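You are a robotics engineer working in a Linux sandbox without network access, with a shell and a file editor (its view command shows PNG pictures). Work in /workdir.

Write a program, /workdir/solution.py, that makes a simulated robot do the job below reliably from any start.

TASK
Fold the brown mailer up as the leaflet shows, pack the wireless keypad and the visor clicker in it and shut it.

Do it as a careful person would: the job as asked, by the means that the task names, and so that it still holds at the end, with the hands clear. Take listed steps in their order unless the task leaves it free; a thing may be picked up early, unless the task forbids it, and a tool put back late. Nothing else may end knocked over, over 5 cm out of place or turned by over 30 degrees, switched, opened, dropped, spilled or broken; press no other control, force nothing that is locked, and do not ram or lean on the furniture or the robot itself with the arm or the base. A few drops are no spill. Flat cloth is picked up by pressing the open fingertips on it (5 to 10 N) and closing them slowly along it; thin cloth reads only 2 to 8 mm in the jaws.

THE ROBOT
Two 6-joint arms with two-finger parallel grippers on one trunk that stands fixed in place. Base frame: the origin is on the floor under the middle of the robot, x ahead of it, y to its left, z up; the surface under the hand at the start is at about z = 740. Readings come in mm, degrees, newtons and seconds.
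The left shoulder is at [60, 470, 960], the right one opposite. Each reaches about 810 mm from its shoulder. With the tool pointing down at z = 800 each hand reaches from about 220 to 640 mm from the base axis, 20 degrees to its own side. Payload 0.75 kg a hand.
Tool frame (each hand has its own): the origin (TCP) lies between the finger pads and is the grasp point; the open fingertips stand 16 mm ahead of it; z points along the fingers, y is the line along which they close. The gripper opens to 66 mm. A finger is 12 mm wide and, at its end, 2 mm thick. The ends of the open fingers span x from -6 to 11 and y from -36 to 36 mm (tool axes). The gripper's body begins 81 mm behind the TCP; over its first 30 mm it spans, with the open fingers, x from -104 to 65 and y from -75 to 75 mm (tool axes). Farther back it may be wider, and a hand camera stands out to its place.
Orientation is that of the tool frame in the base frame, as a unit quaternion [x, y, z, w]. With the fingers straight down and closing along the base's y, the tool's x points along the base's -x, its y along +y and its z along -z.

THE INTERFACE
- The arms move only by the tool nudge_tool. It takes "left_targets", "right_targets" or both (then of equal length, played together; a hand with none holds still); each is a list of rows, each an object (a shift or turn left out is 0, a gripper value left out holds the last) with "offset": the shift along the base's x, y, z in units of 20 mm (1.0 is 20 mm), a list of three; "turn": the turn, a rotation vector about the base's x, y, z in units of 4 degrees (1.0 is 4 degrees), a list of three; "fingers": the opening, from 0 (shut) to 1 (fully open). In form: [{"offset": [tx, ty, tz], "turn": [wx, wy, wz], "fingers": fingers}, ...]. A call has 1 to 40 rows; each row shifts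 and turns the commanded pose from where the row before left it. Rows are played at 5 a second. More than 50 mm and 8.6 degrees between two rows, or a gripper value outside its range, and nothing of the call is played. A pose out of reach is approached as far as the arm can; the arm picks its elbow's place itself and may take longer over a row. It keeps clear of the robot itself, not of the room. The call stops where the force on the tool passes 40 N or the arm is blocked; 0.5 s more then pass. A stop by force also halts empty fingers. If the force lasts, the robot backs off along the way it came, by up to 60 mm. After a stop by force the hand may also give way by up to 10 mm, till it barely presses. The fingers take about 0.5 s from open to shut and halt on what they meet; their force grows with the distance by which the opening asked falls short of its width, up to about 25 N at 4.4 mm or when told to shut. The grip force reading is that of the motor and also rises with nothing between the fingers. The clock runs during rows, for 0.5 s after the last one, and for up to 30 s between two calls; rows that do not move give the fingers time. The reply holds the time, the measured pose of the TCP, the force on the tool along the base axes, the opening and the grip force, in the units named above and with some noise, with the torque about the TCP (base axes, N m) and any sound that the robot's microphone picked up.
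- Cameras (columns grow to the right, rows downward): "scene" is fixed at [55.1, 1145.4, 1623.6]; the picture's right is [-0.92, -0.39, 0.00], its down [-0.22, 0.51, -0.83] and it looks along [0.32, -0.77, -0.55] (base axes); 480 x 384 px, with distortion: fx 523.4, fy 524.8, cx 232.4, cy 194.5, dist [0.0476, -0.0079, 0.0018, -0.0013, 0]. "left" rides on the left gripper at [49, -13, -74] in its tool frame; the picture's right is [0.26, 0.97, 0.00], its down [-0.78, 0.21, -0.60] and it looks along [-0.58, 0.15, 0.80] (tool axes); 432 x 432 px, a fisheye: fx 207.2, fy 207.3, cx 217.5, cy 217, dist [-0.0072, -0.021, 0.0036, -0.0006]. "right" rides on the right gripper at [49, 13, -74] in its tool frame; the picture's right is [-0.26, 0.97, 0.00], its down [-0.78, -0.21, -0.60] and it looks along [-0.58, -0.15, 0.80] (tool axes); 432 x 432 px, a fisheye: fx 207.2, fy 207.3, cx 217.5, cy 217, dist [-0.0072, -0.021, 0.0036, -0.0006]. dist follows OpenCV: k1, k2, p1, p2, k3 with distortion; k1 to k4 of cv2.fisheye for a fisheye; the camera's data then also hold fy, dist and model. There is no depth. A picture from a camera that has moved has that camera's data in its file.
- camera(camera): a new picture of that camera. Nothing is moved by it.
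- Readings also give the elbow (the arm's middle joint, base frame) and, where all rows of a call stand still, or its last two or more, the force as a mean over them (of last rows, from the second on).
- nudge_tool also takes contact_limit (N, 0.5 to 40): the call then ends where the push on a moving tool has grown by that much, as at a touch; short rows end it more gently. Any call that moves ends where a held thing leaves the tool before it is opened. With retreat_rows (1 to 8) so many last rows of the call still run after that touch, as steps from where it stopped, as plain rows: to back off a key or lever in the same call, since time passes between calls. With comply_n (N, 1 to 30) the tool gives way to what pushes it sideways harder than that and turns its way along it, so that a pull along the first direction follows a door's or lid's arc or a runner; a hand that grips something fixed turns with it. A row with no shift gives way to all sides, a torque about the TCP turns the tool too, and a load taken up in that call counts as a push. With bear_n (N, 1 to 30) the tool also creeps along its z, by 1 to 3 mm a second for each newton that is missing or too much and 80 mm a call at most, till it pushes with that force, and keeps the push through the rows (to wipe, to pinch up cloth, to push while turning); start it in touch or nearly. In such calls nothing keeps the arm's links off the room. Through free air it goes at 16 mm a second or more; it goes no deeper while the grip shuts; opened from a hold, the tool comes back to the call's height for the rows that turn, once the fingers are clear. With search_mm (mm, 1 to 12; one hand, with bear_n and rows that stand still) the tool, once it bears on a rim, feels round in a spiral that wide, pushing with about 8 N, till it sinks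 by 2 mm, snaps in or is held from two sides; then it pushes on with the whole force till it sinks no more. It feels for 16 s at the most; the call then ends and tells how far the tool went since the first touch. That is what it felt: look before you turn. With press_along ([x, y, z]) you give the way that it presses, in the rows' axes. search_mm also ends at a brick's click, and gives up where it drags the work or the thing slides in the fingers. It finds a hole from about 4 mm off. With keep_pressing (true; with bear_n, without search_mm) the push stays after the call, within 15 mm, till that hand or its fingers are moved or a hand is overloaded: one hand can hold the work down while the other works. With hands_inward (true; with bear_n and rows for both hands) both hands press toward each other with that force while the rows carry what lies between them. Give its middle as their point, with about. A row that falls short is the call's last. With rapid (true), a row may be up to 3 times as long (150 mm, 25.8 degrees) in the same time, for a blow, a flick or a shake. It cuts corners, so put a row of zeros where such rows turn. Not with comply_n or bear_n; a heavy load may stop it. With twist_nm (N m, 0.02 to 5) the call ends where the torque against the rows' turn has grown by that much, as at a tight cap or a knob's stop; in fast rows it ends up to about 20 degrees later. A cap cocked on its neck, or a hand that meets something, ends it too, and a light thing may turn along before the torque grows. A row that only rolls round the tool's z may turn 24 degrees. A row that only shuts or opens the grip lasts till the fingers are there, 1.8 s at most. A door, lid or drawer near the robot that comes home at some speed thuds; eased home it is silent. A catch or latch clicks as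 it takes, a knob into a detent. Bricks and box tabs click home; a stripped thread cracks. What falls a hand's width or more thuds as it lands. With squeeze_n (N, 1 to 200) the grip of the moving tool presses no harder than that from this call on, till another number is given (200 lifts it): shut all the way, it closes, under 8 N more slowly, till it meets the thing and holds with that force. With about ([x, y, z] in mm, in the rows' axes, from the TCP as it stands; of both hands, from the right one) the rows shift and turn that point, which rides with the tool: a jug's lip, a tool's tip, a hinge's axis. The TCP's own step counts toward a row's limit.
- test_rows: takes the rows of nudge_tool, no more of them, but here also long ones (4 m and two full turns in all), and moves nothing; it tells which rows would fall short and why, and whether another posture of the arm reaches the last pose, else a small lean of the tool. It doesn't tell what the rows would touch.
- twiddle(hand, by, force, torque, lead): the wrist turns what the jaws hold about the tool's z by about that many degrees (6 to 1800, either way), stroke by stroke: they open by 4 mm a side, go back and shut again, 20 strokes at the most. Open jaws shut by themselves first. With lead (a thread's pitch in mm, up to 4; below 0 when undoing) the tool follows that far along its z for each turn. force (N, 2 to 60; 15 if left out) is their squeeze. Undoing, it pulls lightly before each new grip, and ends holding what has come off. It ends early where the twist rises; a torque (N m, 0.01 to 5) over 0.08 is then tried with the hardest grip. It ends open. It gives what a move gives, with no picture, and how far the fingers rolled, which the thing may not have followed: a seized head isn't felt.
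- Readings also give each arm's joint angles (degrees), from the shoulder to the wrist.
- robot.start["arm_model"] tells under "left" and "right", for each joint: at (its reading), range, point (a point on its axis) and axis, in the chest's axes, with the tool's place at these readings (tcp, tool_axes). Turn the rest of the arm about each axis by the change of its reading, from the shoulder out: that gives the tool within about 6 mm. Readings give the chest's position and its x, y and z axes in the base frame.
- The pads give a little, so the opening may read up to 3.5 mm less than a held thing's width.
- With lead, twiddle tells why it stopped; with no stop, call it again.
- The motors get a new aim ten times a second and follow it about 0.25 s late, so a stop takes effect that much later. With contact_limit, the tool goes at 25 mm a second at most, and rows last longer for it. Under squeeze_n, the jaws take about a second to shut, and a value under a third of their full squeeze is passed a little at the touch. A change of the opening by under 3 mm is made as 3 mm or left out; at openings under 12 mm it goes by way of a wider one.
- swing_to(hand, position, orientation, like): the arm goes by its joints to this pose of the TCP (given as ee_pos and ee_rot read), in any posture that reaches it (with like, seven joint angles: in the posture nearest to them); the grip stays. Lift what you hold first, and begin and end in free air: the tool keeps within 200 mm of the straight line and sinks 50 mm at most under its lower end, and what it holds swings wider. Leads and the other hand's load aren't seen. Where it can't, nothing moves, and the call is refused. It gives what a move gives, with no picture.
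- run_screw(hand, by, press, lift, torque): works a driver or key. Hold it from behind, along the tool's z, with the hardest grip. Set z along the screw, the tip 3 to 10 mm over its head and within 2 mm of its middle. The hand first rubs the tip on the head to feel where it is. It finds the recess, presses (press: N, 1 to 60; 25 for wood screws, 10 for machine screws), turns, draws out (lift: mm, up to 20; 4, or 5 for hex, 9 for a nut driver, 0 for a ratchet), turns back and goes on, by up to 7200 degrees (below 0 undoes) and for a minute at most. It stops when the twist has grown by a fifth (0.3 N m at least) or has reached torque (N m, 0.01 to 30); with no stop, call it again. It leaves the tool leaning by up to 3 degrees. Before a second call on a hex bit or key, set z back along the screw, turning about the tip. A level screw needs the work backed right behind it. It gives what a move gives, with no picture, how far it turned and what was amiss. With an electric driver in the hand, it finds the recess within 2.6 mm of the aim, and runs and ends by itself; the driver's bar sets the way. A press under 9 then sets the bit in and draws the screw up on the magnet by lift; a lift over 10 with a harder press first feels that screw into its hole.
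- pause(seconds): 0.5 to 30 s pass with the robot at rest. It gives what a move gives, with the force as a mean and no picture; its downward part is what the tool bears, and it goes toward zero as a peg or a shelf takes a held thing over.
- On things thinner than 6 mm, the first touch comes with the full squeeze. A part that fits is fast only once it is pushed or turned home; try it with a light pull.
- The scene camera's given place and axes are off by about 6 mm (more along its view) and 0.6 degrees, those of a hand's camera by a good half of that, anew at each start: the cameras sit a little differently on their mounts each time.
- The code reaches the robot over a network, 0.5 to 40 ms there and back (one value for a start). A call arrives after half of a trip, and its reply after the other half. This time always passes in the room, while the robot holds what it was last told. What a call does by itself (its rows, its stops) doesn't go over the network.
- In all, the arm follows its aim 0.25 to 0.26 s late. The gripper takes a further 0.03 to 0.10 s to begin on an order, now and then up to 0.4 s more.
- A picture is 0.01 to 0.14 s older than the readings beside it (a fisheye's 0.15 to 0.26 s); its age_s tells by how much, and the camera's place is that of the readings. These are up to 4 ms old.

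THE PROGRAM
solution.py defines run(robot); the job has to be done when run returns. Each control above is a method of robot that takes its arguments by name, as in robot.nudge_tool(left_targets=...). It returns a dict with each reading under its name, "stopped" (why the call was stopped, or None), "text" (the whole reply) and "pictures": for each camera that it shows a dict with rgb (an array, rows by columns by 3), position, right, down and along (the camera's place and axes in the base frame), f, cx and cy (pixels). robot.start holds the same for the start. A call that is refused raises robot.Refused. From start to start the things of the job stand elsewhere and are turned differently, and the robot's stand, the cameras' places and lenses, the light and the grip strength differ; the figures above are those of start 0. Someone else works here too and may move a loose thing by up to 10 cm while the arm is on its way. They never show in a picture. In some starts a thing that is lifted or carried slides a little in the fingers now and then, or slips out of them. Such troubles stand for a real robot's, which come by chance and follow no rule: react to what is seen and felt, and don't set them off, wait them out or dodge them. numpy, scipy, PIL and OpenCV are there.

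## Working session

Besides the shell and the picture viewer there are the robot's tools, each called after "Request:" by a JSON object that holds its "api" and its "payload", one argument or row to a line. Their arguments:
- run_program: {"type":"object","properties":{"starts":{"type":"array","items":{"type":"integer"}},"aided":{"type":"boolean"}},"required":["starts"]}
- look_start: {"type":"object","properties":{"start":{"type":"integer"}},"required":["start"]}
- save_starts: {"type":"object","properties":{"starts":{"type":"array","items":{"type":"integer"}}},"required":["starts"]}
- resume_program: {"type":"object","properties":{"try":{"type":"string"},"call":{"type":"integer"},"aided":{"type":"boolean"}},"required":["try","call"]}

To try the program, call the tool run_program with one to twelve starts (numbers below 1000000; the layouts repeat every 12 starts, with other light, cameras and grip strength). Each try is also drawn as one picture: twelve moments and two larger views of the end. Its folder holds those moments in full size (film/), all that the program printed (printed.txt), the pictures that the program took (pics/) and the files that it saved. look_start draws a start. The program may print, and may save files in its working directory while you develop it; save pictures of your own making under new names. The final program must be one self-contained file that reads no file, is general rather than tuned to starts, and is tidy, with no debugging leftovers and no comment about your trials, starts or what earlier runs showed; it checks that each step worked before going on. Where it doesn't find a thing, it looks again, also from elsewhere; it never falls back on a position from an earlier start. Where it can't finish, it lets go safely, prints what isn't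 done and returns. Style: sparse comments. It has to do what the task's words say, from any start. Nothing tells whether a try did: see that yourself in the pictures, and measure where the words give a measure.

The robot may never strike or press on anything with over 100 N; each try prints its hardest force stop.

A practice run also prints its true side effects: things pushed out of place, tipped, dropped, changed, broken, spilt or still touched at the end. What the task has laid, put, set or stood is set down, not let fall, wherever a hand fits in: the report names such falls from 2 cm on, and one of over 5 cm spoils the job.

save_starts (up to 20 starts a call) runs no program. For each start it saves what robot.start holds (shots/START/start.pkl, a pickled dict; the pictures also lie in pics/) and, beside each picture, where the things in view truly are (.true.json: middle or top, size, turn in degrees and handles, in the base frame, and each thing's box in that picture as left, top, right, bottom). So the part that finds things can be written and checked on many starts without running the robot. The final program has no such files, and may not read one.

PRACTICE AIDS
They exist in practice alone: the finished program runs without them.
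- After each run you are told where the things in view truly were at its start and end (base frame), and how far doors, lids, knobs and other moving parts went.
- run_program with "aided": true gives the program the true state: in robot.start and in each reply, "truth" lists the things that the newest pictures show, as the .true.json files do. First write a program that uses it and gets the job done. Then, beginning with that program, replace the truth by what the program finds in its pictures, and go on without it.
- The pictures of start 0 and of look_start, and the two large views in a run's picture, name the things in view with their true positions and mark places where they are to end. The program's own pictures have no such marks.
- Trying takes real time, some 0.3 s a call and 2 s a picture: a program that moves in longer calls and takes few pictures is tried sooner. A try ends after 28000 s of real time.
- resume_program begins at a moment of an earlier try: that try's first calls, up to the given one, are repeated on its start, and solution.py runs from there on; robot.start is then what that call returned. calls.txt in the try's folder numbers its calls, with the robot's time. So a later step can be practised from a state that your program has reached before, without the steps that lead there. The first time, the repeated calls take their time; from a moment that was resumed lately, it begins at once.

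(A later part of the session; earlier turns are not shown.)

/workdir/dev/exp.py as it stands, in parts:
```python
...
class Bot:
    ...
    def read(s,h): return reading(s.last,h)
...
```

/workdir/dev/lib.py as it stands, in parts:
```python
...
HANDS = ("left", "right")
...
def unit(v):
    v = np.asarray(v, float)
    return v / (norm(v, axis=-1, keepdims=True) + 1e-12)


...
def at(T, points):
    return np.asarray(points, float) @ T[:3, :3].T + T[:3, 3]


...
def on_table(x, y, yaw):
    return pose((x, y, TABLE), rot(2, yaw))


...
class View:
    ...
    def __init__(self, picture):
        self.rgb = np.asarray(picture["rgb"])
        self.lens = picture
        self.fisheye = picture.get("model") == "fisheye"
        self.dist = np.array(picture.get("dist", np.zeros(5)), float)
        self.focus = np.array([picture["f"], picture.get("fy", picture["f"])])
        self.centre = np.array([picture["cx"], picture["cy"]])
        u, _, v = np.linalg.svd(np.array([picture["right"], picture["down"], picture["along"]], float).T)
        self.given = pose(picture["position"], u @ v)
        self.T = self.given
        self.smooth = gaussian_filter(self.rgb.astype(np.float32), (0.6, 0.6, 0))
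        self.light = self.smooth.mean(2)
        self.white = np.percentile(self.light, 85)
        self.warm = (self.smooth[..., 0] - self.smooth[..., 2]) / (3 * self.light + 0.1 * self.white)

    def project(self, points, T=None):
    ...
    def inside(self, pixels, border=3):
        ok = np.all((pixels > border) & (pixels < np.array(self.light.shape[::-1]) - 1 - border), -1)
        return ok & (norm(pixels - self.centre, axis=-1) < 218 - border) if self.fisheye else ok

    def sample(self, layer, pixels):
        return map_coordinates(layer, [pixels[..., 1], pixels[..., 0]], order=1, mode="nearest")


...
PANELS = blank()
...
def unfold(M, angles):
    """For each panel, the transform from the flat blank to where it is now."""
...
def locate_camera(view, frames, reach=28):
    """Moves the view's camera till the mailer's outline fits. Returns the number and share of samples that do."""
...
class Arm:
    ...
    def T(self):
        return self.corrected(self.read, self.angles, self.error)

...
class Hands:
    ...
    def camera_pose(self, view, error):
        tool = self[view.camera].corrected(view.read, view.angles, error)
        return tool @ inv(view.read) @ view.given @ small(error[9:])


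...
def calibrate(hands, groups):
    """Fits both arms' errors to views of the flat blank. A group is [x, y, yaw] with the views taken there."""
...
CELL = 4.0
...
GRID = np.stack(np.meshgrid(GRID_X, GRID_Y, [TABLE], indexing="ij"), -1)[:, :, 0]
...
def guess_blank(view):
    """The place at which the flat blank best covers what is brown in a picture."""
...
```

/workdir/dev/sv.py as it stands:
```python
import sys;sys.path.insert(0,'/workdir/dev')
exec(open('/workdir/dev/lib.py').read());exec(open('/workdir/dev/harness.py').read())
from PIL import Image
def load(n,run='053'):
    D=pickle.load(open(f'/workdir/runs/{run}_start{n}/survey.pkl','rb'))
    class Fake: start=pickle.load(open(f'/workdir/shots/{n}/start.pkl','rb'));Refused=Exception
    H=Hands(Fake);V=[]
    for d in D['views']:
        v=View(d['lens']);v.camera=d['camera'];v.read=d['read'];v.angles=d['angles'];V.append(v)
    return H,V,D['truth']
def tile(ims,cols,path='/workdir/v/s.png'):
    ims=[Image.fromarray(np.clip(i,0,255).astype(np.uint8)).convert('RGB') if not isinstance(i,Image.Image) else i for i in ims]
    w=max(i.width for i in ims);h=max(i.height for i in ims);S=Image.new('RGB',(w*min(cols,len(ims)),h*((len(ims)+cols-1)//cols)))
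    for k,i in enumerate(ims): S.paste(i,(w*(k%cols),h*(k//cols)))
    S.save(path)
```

View /workdir/v/s.png

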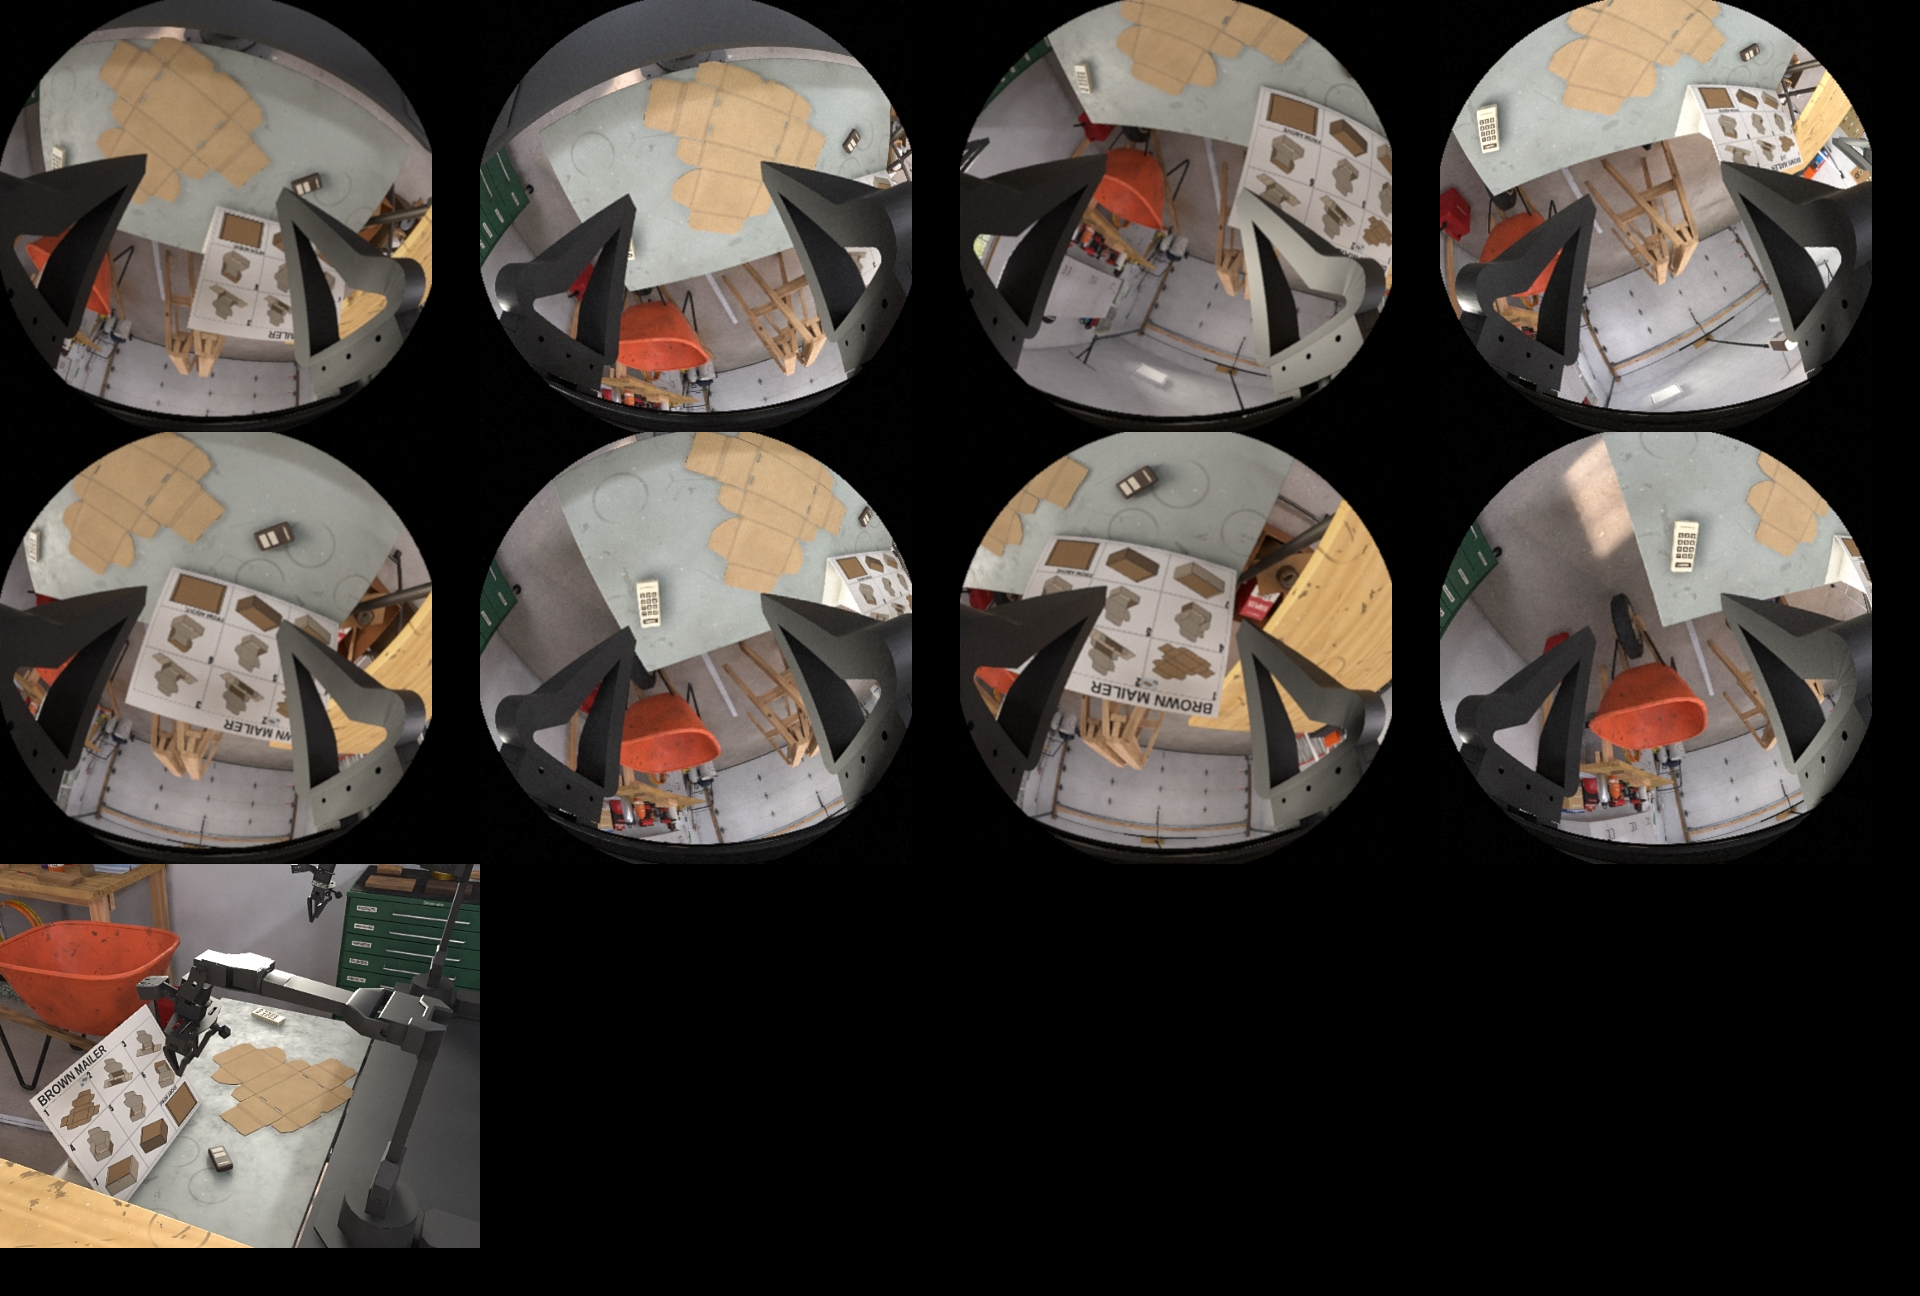

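```bash
cd /workdir && cat dev/e1.py; cat > dev/t9.py <<'EOF'
exec(open('/workdir/dev/sv.py').read())
for n in map(int,sys.argv[1:]):
    t0=time.time();H,V,T=load(n);m=T['brown mailer'];S=[v for v in V[:8]]
    G=[guess_blank(v) for v in S[:2]]
    out=[]
    for sc,g in sorted(G,reverse=True):
        F=unfold(on_table(*g),{});res=[]
        for v in S:
            v.T=v.given;res.append(locate_camera(v,F))
        out.append(res)
        if sum(a>90 and b>.6 for a,b in res)>=2: break
    print(n,m['centre'][:2],m['yaw'],[(round(s,2),g) for s,g in G],' '.join(f'{a}/{b:.2f}' for a,b in res))
    good=[v for v,(a,b) in zip(S,res) if a>90 and b>.6]
    grp=[[np.array(g,float),good]];r=calibrate(H,grp);print('   rough',round(r,2),grp[0][0])
    res=[]
    for v in V[9:]:
        v.T=H.camera_pose(v,H[v.camera].error);res.append(locate_camera(v,unfold(on_table(*grp[0][0]),{})))
    print('   ',' '.join(f'{a}/{b:.2f}' for a,b in res))
    grp[0][1]+=[v for v,(a,b) in zip(V[9:],res) if a>90 and b>.6];r=calibrate(H,grp);print('   fine',round(r,2),grp[0][0],'t',round(time.time()-t0))
    for v in V:
        if v.camera!='scene': v.T=H.camera_pose(v,H[v.camera].error)
    print('   scene',locate_camera(V[8],unfold(on_table(*grp[0][0]),{}),12),(inv(V[8].given)@V[8].T)[:3,3])
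    pickle.dump(dict(err={h:H[h].error for h in HANDS},place=grp[0][0],T=[v.T for v in V]),open(f'/workdir/runs/053_start{n}/cal.pkl','wb'))
EOF
export OMP_NUM_THREADS=1 OPENBLAS_NUM_THREADS=1; (timeout 500 python3 dev/t9.py 0 1 2 3 4 5 > v/a.txt 2>&1 &) ; timeout 500 python3 dev/t9.py 6 7 8 9 10 11 > v/b.txt 2>&1; sleep 8; cat v/a.txt v/b.txt | sed 's/np.float64//g;s/np.float32//g'
```

```text
PARK={h:np.array([25,5,95,0,75,25.]) for h in HANDS}
def run(robot):
    R=Spy(robot);H=Hands(R);M=R.M();place=[M[0,3],M[1,3],heading(M[:,0])]
    for h in HANDS: H.swing(h,H[h].angles+[0,-2,0,0,0,0])
    H.run({h:H.arc(h,PARK[h]) for h in HANDS})
    G=[[place,[]]]
    for h in HANDS:
        for q in viewpoints(H[h],M,9):
            H.run({h:H.arc(h,q)},2);v=H.look(h);n,s=locate_camera(v,unfold(on_table(*G[0][0]),{}));print(h,q,n,round(s,2))
            if n>90 and s>.55: G[0][1].append(v)
        H.run({h:H.arc(h,PARK[h])})
    t=time.time();print(calibrate(H,G),G[0][0],time.time()-t)
    np.set_printoptions(precision=2)
    for h in HANDS: print(H[h].error)
    for v in G[0][1]:
        T=H.camera_pose(v,H[v.camera].error);locate_camera(v,unfold(on_table(*G[0][0]),{}),12);print((v.T-T)[:3,3],turn_of(v.T@inv(T)))
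    print('call',R.n);pickle.dump(dict(arms=dump_arms(H),place=G[0][0],n=R.n),open('/workdir/dev/cal55.pkl','wb'))
    V=[]
    # the right gripper seen by the left camera
    for w in (66,0):
        for h in HANDS: H.grip(h,w);V.append(('tips',h,w,H.look(h),H[h].T))
    TL=pose([330,90,880],aim([.1,-.55,-.83],[1,0,0]))
    for k in (1,-1):
        TL=pose([330,90,880],aim([0,-1,-.25],[k,0,0]))
        if H['left'].solve(TL) is not None: break
    H.grip('left',66)
    TL=pose([340,85,850],aim([.25,-.7,-.55],[1,0.3,0]));print(H['left'].solve(TL))
    H.run({'left':H.arc('left',H['left'].solve(TL))},2)
    for yaw in (0,30,60,90,120,150,180,-30,-60,-90,-120):
        q=H['right'].solve(pose([400,-80,775],rot(2,yaw)@DOWN))
        if q is None: continue
        H.run({'right':H.arc('right',q)},1);e=H.settle('right');print(yaw,e,H['right'].lag.ravel());V.append(('shape',yaw,0,H.look('left'),H['right'].T))
    pickle.dump([(a,b,c,v.lens,v.T,T) for a,b,c,v,T in V],open('V.pkl','wb'))
0 [348.0, 23.0] -118.0 [((0.76), ((336.0), (24.0), -120)), ((0.82), ((392.0), (0.0), -120))] 258/0.93 262/0.90 150/0.94 180/0.96 185/0.93 210/0.93 100/0.99 116/0.97
   rough 0.24 [ 352.3   20.7 -118.3]
    231/0.88 236/0.90 222/0.90 226/0.84 192/0.89 220/0.84 212/0.79 184/0.82 241/0.91 210/0.80 233/0.81 222/0.90 170/0.81 221/0.93 229/0.87 203/0.91 179/0.88
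   fine 0.31 [ 350.3   24.8 -118.3] t 4
   scene (285, (0.9223300970873787)) [-7.6  5.5 -0.1]
1 [441.0, 10.0] -153.0 [((0.66), ((440.0), (24.0), -160)), ((0.62), ((408.0), (24.0), -150))] 235/0.96 243/0.94 208/0.96 184/0.91 203/0.94 225/0.96 109/0.96 129/0.97
   rough 0.24 [ 444.1    5.8 -153.2]
    180/0.91 222/0.91 193/0.91 174/0.86 221/0.88 191/0.80 210/0.79 217/0.86 197/0.80 213/0.83 188/0.78 171/0.75 214/0.88 208/0.85 223/0.90 198/0.94 209/0.93 224/0.91
   fine 0.28 [ 445.5    4.8 -153.2] t 4
   scene (286, (0.9407894736842105)) [-9.4  3.4 -2.1]
2 [429.0, -14.0] -140.0 [((0.68), ((424.0), (-40.0), -140)), ((0.75), ((440.0), (-16.0), -145))] 227/0.93 253/0.93 206/0.95 194/0.89 189/0.94 247/0.91 104/0.95 158/0.98
   rough 0.25 [ 419.4  -10.2 -139.9]
    223/0.88 182/0.76 178/0.91 203/0.88 165/0.87 189/0.89 228/0.91 217/0.84 224/0.88 178/0.81 189/0.79 176/0.66 160/0.78 239/0.82 190/0.92 221/0.94 210/0.86 204/0.88
   fine 0.34 [ 421.5  -11.  -139.9] t 4
   scene (290, (0.9570957095709571)) [-11.4  12.    0.3]
3 [339.0, -68.0] -140.0 [((0.53), ((344.0), (-32.0), -140)), ((0.79), ((328.0), (-64.0), -140))] 231/0.88 253/0.93 150/0.95 138/0.98 149/0.97 197/0.97 0/0.00 114/0.97
   rough 0.23 [ 339.8  -71.8 -140.9]
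    192/0.90 214/0.91 203/0.92 188/0.84 229/0.89 191/0.88 204/0.94 204/0.90 189/0.84 191/0.90 169/0.85 221/0.95 110/0.51 200/0.79 200/0.92 223/0.90
   fine 0.3 [ 343.2  -73.2 -140.9] t 3
   scene (271, (0.9644128113879004)) [-6.   8.8  4.1]
4 [313.0, 128.0] -108.0 [((0.83), ((320.0), (144.0), -110)), ((0.69), ((320.0), (112.0), -105))] 282/0.95 247/0.87 125/0.96 153/0.94 194/0.93 151/0.96 122/0.96 0/0.00
   rough 0.22 [ 314.4  127.6 -108.5]
    177/0.91 219/0.88 178/0.84 192/0.92 156/0.73 168/0.67 202/0.80 185/0.89 174/0.87 175/0.86 194/0.92 217/0.84 199/0.94 211/0.92 138/0.79
   fine 0.28 [ 315.5  128.9 -108.4] t 3
   scene (257, (0.9846743295019157)) [-19.8  -0.   -0.5]
5 [357.0, 73.0] -106.0 [((0.84), ((360.0), (56.0), -105)), ((0.78), ((368.0), (72.0), -105))] 268/0.96 249/0.93 162/0.93 176/0.98 205/0.93 178/0.93 133/0.97 85/0.97
   rough 0.23 [ 353.4   74.9 -105.9]
    230/0.90 215/0.88 230/0.91 215/0.88 184/0.91 211/0.91 236/0.90 219/0.81 224/0.85 244/0.88 204/0.86 233/0.90 225/0.91 208/0.86 194/0.89 218/0.93 201/0.90
   fine 0.29 [ 354.    74.7 -105.9] t 3
   scene (292, (0.9211356466876972)) [ 3.5  6.4 -2.2]
6 [331.0, 96.0] -111.0 [((0.84), ((344.0), (96.0), -115)), ((0.76), ((312.0), (64.0), -110))] 269/0.94 261/0.94 148/0.95 154/0.96 202/0.94 156/0.95 120/0.94 56/1.00
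   rough 0.21 [ 336.6   98.3 -110.3]
    147/0.65 238/0.93 211/0.85 186/0.85 178/0.81 216/0.85 212/0.88 236/0.93 172/0.87 180/0.81 191/0.83 221/0.90 225/0.90 236/0.88 236/0.89 208/0.86 186/0.78 211/0.80
   fine 0.33 [ 336.9   99.6 -110.4] t 4
   scene (289, (0.9633333333333334)) [-7.  -8.3  1.9]
7 [315.0, 5.0] -84.0 [((0.77), ((296.0), (0.0), -85)), ((0.73), ((344.0), (8.0), -80))] 262/0.93 255/0.90 146/0.97 166/0.96 156/0.93 186/0.93 66/1.00 109/0.96
   rough 0.25 [307.3   5.8 -84.4]
    204/0.81 157/0.77 148/0.87 208/0.89 187/0.82 222/0.86 210/0.83 193/0.84 246/0.88 135/0.77 183/0.84 185/0.82 172/0.81 135/0.89 158/0.90 207/0.92 220/0.93
   fine 0.3 [311.2   5.4 -84.7] t 4
   scene (201, (0.7976190476190477)) [-1.1  9.9 -8.9]
8 [326.0, 230.0] -111.0 [((0.89), ((336.0), (208.0), -110)), ((0.64), ((296.0), (224.0), -110))] 289/0.94 183/0.95 120/0.94 150/0.97 226/0.96 103/0.96 150/0.93 0/0.00
   rough 0.23 [ 321.8  228.1 -110.4]
    233/0.86 185/0.78 197/0.87 166/0.64 203/0.91 173/0.79 198/0.82 217/0.84 221/0.83 184/0.81 205/0.87 194/0.82 228/0.86 228/0.84 196/0.76 218/0.83 182/0.91
   fine 0.28 [ 321.4  230.4 -110.5] t 3
   scene (275, (0.9683098591549296)) [-22.   -6.1  11.1]
9 [309.0, 34.0] -94.0 [((0.78), ((288.0), (8.0), -95)), ((0.79), ((280.0), (40.0), -90))] 260/0.92 253/0.88 126/0.97 131/0.96 164/0.92 148/0.95 25/0.38 47/1.00
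   rough 0.27 [304.1  34.8 -94. ]
    222/0.84 211/0.88 186/0.81 201/0.90 190/0.89 175/0.77 179/0.84 209/0.89 223/0.87 222/0.83 178/0.87 207/0.83 212/0.82 183/0.71 177/0.80 160/0.88 224/0.90 215/0.83
   fine 0.33 [306.2  34.8 -94.3] t 3
   scene (214, (0.9511111111111111)) [-8.9  1.   3.9]
10 [442.0, -8.0] -145.0 [((0.58), ((424.0), (0.0), -140)), ((0.67), ((448.0), (16.0), -145))] 239/0.97 238/0.94 209/0.97 213/0.92 204/0.94 237/0.89 111/0.97 152/0.97
   rough 0.22 [ 439.6  -10.2 -145.3]
    193/0.92 166/0.91 214/0.93 194/0.87 226/0.91 176/0.92 241/0.90 222/0.87 238/0.89 160/0.78 197/0.81 176/0.83 223/0.83 202/0.80 196/0.86 199/0.90 183/0.88 203/0.89
   fine 0.3 [ 440.4  -10.3 -145.1] t 4
   scene (286, (0.9407894736842105)) [-8.   6.7 -0.2]
11 [240.0, 119.0] -88.0 [((0.7), ((248.0), (128.0), -90)), ((0.58), ((240.0), (128.0), -90))] 235/0.76 155/0.75 81/0.96 99/0.95 148/0.91 115/0.96 56/0.74 0/0.00
   rough 0.22 [238.1 118.2 -88. ]
    189/0.86 161/0.94 204/0.91 160/0.85 178/0.85 176/0.86 175/0.78 184/0.84 154/0.82 186/0.89 175/0.95 175/0.85 179/0.91 165/0.85 195/0.89 164/0.84 134/0.82
   fine 0.31 [241.6 119.  -87.9] t 3
   scene (192, (0.617363344051447)) [11.6 -1.9 -1.7]
```

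```bash
cd /workdir && cat >> dev/sv.py <<'EOF'
def loadc(n):
    H,V,T=load(n);C=pickle.load(open(f'/workdir/runs/053_start{n}/cal.pkl','rb'))
    for h in HANDS: H[h].error=C['err'][h]
    for v,t in zip(V,C['T']): v.T=t
    return H,V,T,on_table(*C['place'])
EOF
cat > dev/t9.py <<'EOF'
exec(open('/workdir/dev/sv.py').read())
import warnings;warnings.simplefilter('ignore')
ims=[]
for n in range(12):
    H,V,T,M=loadc(n);L=[]
    for v in V:
        if v.camera=='scene': continue
        px=v.project(GRID);ok=v.inside(px,6)&(unit(v.T[:3,3]-GRID)[...,2]>0.3)&(v.sample(v.light,px)>0.36*v.white)
        rgb=cv2.remap(v.smooth,px[...,0].astype(np.float32),px[...,1].astype(np.float32),cv2.INTER_LINEAR)
        rgb[~ok]=np.nan;L.append(rgb)
    ims.append(np.nan_to_num(np.nanmedian(L,0))[::-1,::-1])
tile(ims,4)
EOF
timeout 300 python3 dev/t9.py
```

```text
(no output)
```

View /workdir/v/s.png

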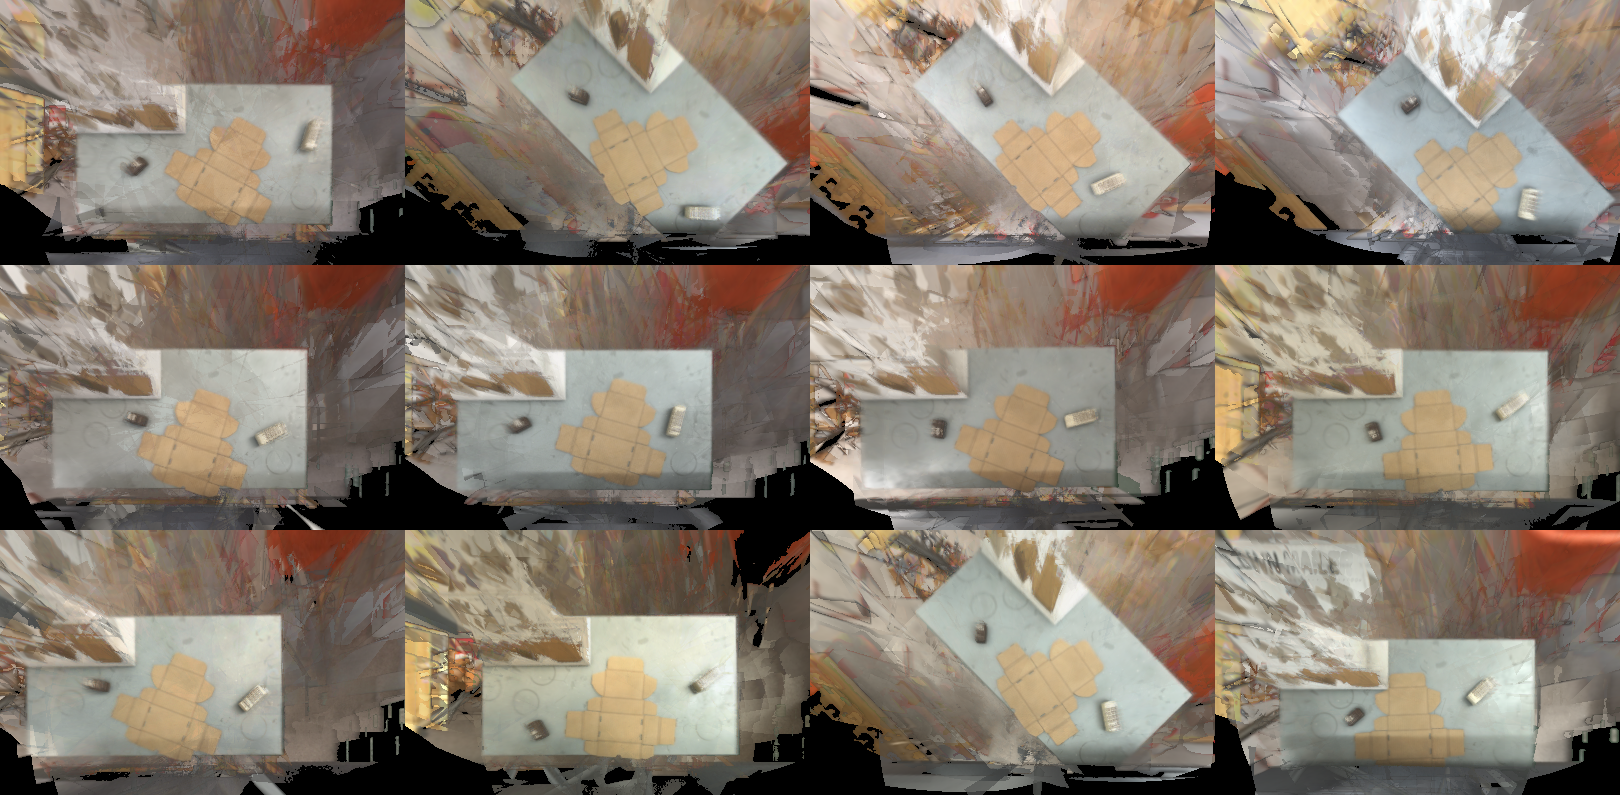

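```bash
cd /workdir && cat > dev/t9.py <<'EOF'
exec(open('/workdir/dev/sv.py').read())
import warnings;warnings.simplefilter('ignore')
def footprint(M,grow=0):
    mask=np.zeros(GRID.shape[:2],np.uint8)
    for _,_,_,o in PANELS.values():
        P=at(M,np.c_[o,np.zeros(len(o))]);cv2.fillConvexPoly(mask,np.round((P[:,:2]-GRID[0,0,:2])/CELL)[:,::-1].astype(int),1)
    return cv2.distanceTransform(1-mask,cv2.DIST_L2,5)*CELL
ims=[];out={}
for n in range(12):
    H,V,T,M=loadc(n);L=[];far=footprint(M)
    for v in V:
        if v.camera=='scene': continue
        px=v.project(GRID);ok=v.inside(px,6)&(unit(v.T[:3,3]-GRID)[...,2]>0.3)&(v.sample(v.light,px)>0.36*v.white)
        rgb=np.log(cv2.remap(v.smooth,px[...,0].astype(np.float32),px[...,1].astype(np.float32),cv2.INTER_LINEAR)+5)
        ring=ok&(far>12)&(far<60)
        if ring.sum()<200: continue
        c=np.dstack([rgb[...,0]-rgb[...,1],rgb[...,2]-rgb[...,1],rgb.mean(2)]);c-=np.median(c[ring],0)
        c[~ok]=np.nan;L.append(c)
    m=np.nanmedian(L,0);out[n]=m
    ims.append(np.nan_to_num(128+(m[...,0]+m[...,1]*.5)*1000)[::-1,::-1])
pickle.dump(out,open('/workdir/v/mos.pkl','wb'))
tile(ims,4)
EOF
timeout 300 python3 dev/t9.py
```

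```text
(no output)
```

View /workdir/v/s.png

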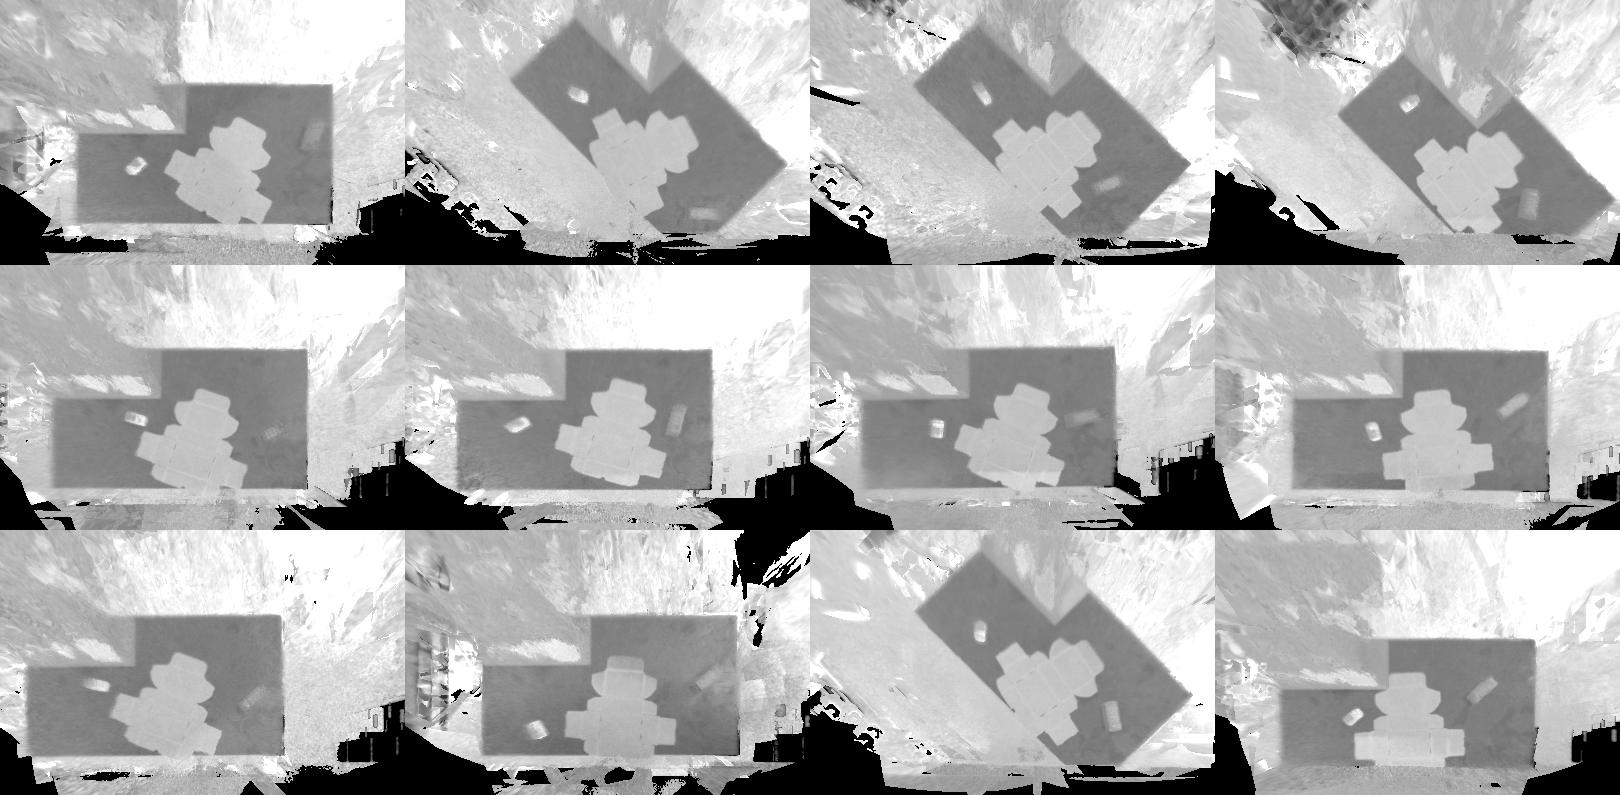

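```bash
cd /workdir && cat > dev/t9.py <<'EOF'
exec(open('/workdir/dev/sv.py').read())
ims=[]
for n in (0,1,4,9):
    H,V,T,M=loadc(n);m=T['brown mailer'];G=M@inv(on_table(*m['centre'][:2],m['yaw']))
    for name,z in (('wireless keypad',18),('visor clicker',17)):
        k=T[name];K=G@on_table(*k['centre'][:2],k['yaw'])
        P=at(K,np.stack(np.meshgrid(np.arange(-40,40,.5),np.arange(-70,70,.5),[z]),-1)[:,:,0])
        def size(v):
            px=v.project(P[::139,::79].reshape(-1,3));ok=v.inside(px).all() and np.mean(v.sample(v.light,v.project(P[::8,::8]))<.3*v.white)<.4
            return ok*cv2.contourArea(cv2.convexHull(px.astype(np.float32)))
        for v in sorted(V,key=size)[::-1][:3]:
            px=v.project(P).astype(np.float32);ims.append(cv2.remap(v.rgb,px[...,0],px[...,1],cv2.INTER_CUBIC)[::-1])
tile(ims,12)
EOF
timeout 300 python3 dev/t9.py
```

```text
(no output)
```

View /workdir/v/s.png

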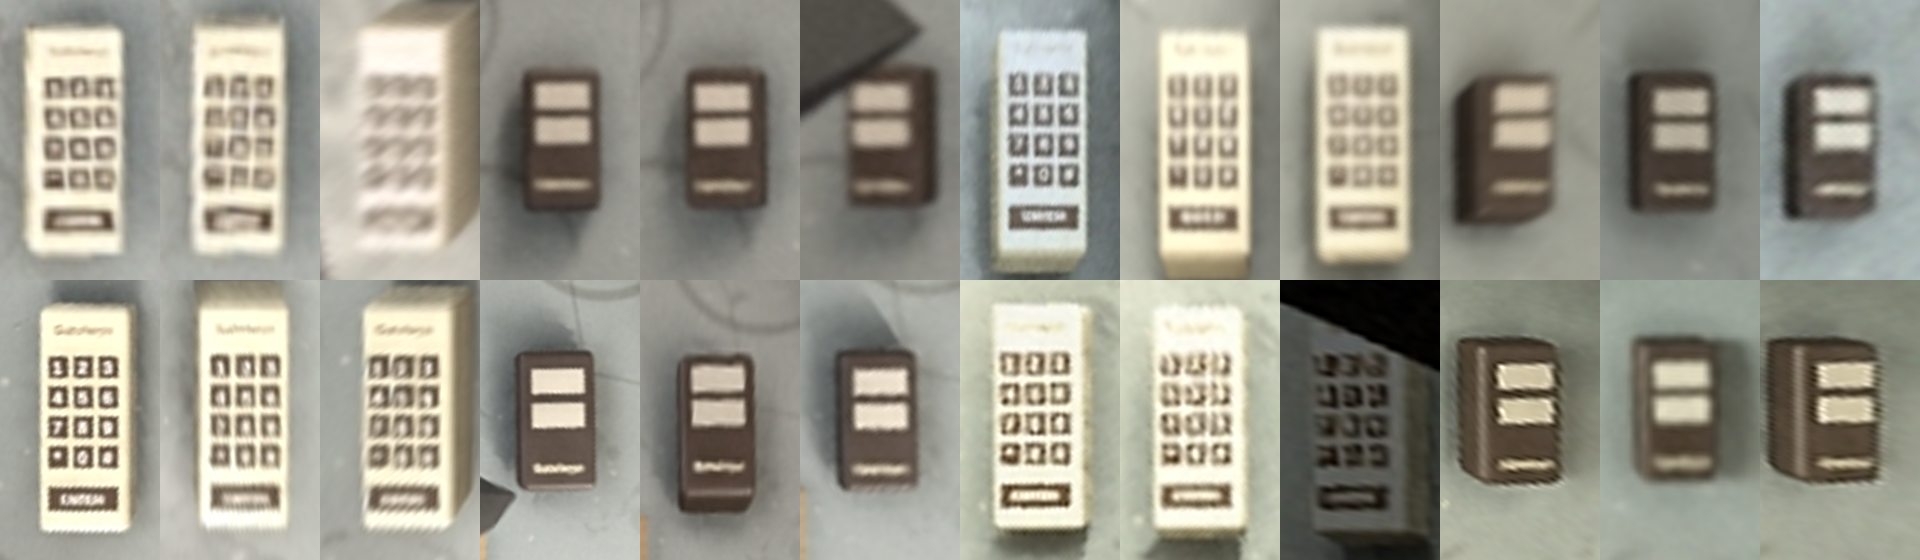

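```bash
cd /workdir && cat > dev/t8.py <<'EOF'
exec(open('/workdir/dev/sv.py').read())
H,V,T,M=loadc(0)
for k in ('inside','lid','tuck flap','left lid wing','left front ear','brown mailer'): print(T[k])
EOF
timeout 100 python3 dev/t8.py; grep -n "inside" runs/052_start55/*.txt | head -5; ls runs/052_start55 | head -20; ls start0 start0/pics
```

```text
{'name': 'brown mailer inside', 'top': [352.0, 21.0, 743.0], 'size': [132.0, 86.0], 'yaw': -118.0, 'call': 70}
{'name': 'brown mailer lid', 'centre': [500.0, -58.0, 741.0], 'moves': 'turns', 'axis': [-0.47, -0.88, 0.0], 'pivot': [452.0, -32.0, 741.0], 'now': -0.0, 'shut_open': [90.0, 0.0], 'call': 66}
{'name': 'brown mailer tuck flap', 'centre': [572.0, -96.0, 741.0], 'handles': [[589.0, -105.0, 741.0]], 'moves': 'turns', 'axis': [-0.47, -0.88, 0.0], 'pivot': [549.0, -83.0, 741.0], 'now': -0.0, 'shut_open': [90.0, 0.0], 'call': 54}
{'name': 'brown mailer left lid wing', 'centre': [548.0, 30.0, 741.0], 'handles': [[568.0, 43.0, 741.0]], 'moves': 'turns', 'axis': [0.88, -0.47, 0.0], 'pivot': [535.0, 11.0, 741.0], 'now': 0.0, 'shut_open': [90.0, 0.0], 'call': 66}
{'name': 'brown mailer left front ear', 'centre': [324.0, 161.0, 741.0], 'handles': [[337.0, 176.0, 741.0]], 'moves': 'turns', 'axis': [0.88, -0.47, 0.0], 'pivot': [310.0, 139.0, 741.0], 'now': -0.0, 'shut_open': [90.0, 0.0], 'call': 69}
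{'name': 'brown mailer', 'centre': [348.0, 23.0, 741.0], 'size': [176.0, 113.0, 3.0], 'yaw': -118.0, 'tilt': 0, 'foot_top_z': [740.0, 743.0], 'call': 70}
calls.txt
d_017_held.pkl
d_025_over.pkl
d_029_front.pkl
d_053_ear.pkl
d_064_ear.pkl
d_091_ear.pkl
d_103_ear.pkl
d_121_hooked.pkl
d_136_hooked.pkl
d_154_hooked.pkl
d_168_raised.pkl
d_177_curl.pkl
d_181_curled.pkl
d_188_free.pkl
d_201_upright.pkl
d_212_u2.pkl
d_215_u3.pkl
d_218_u5.pkl
d_221_wait.pkl
start0:
pics

start0/pics:
000_left.json
000_left.png
000_right.json
000_right.png
000_scene.json
000_scene.png
```

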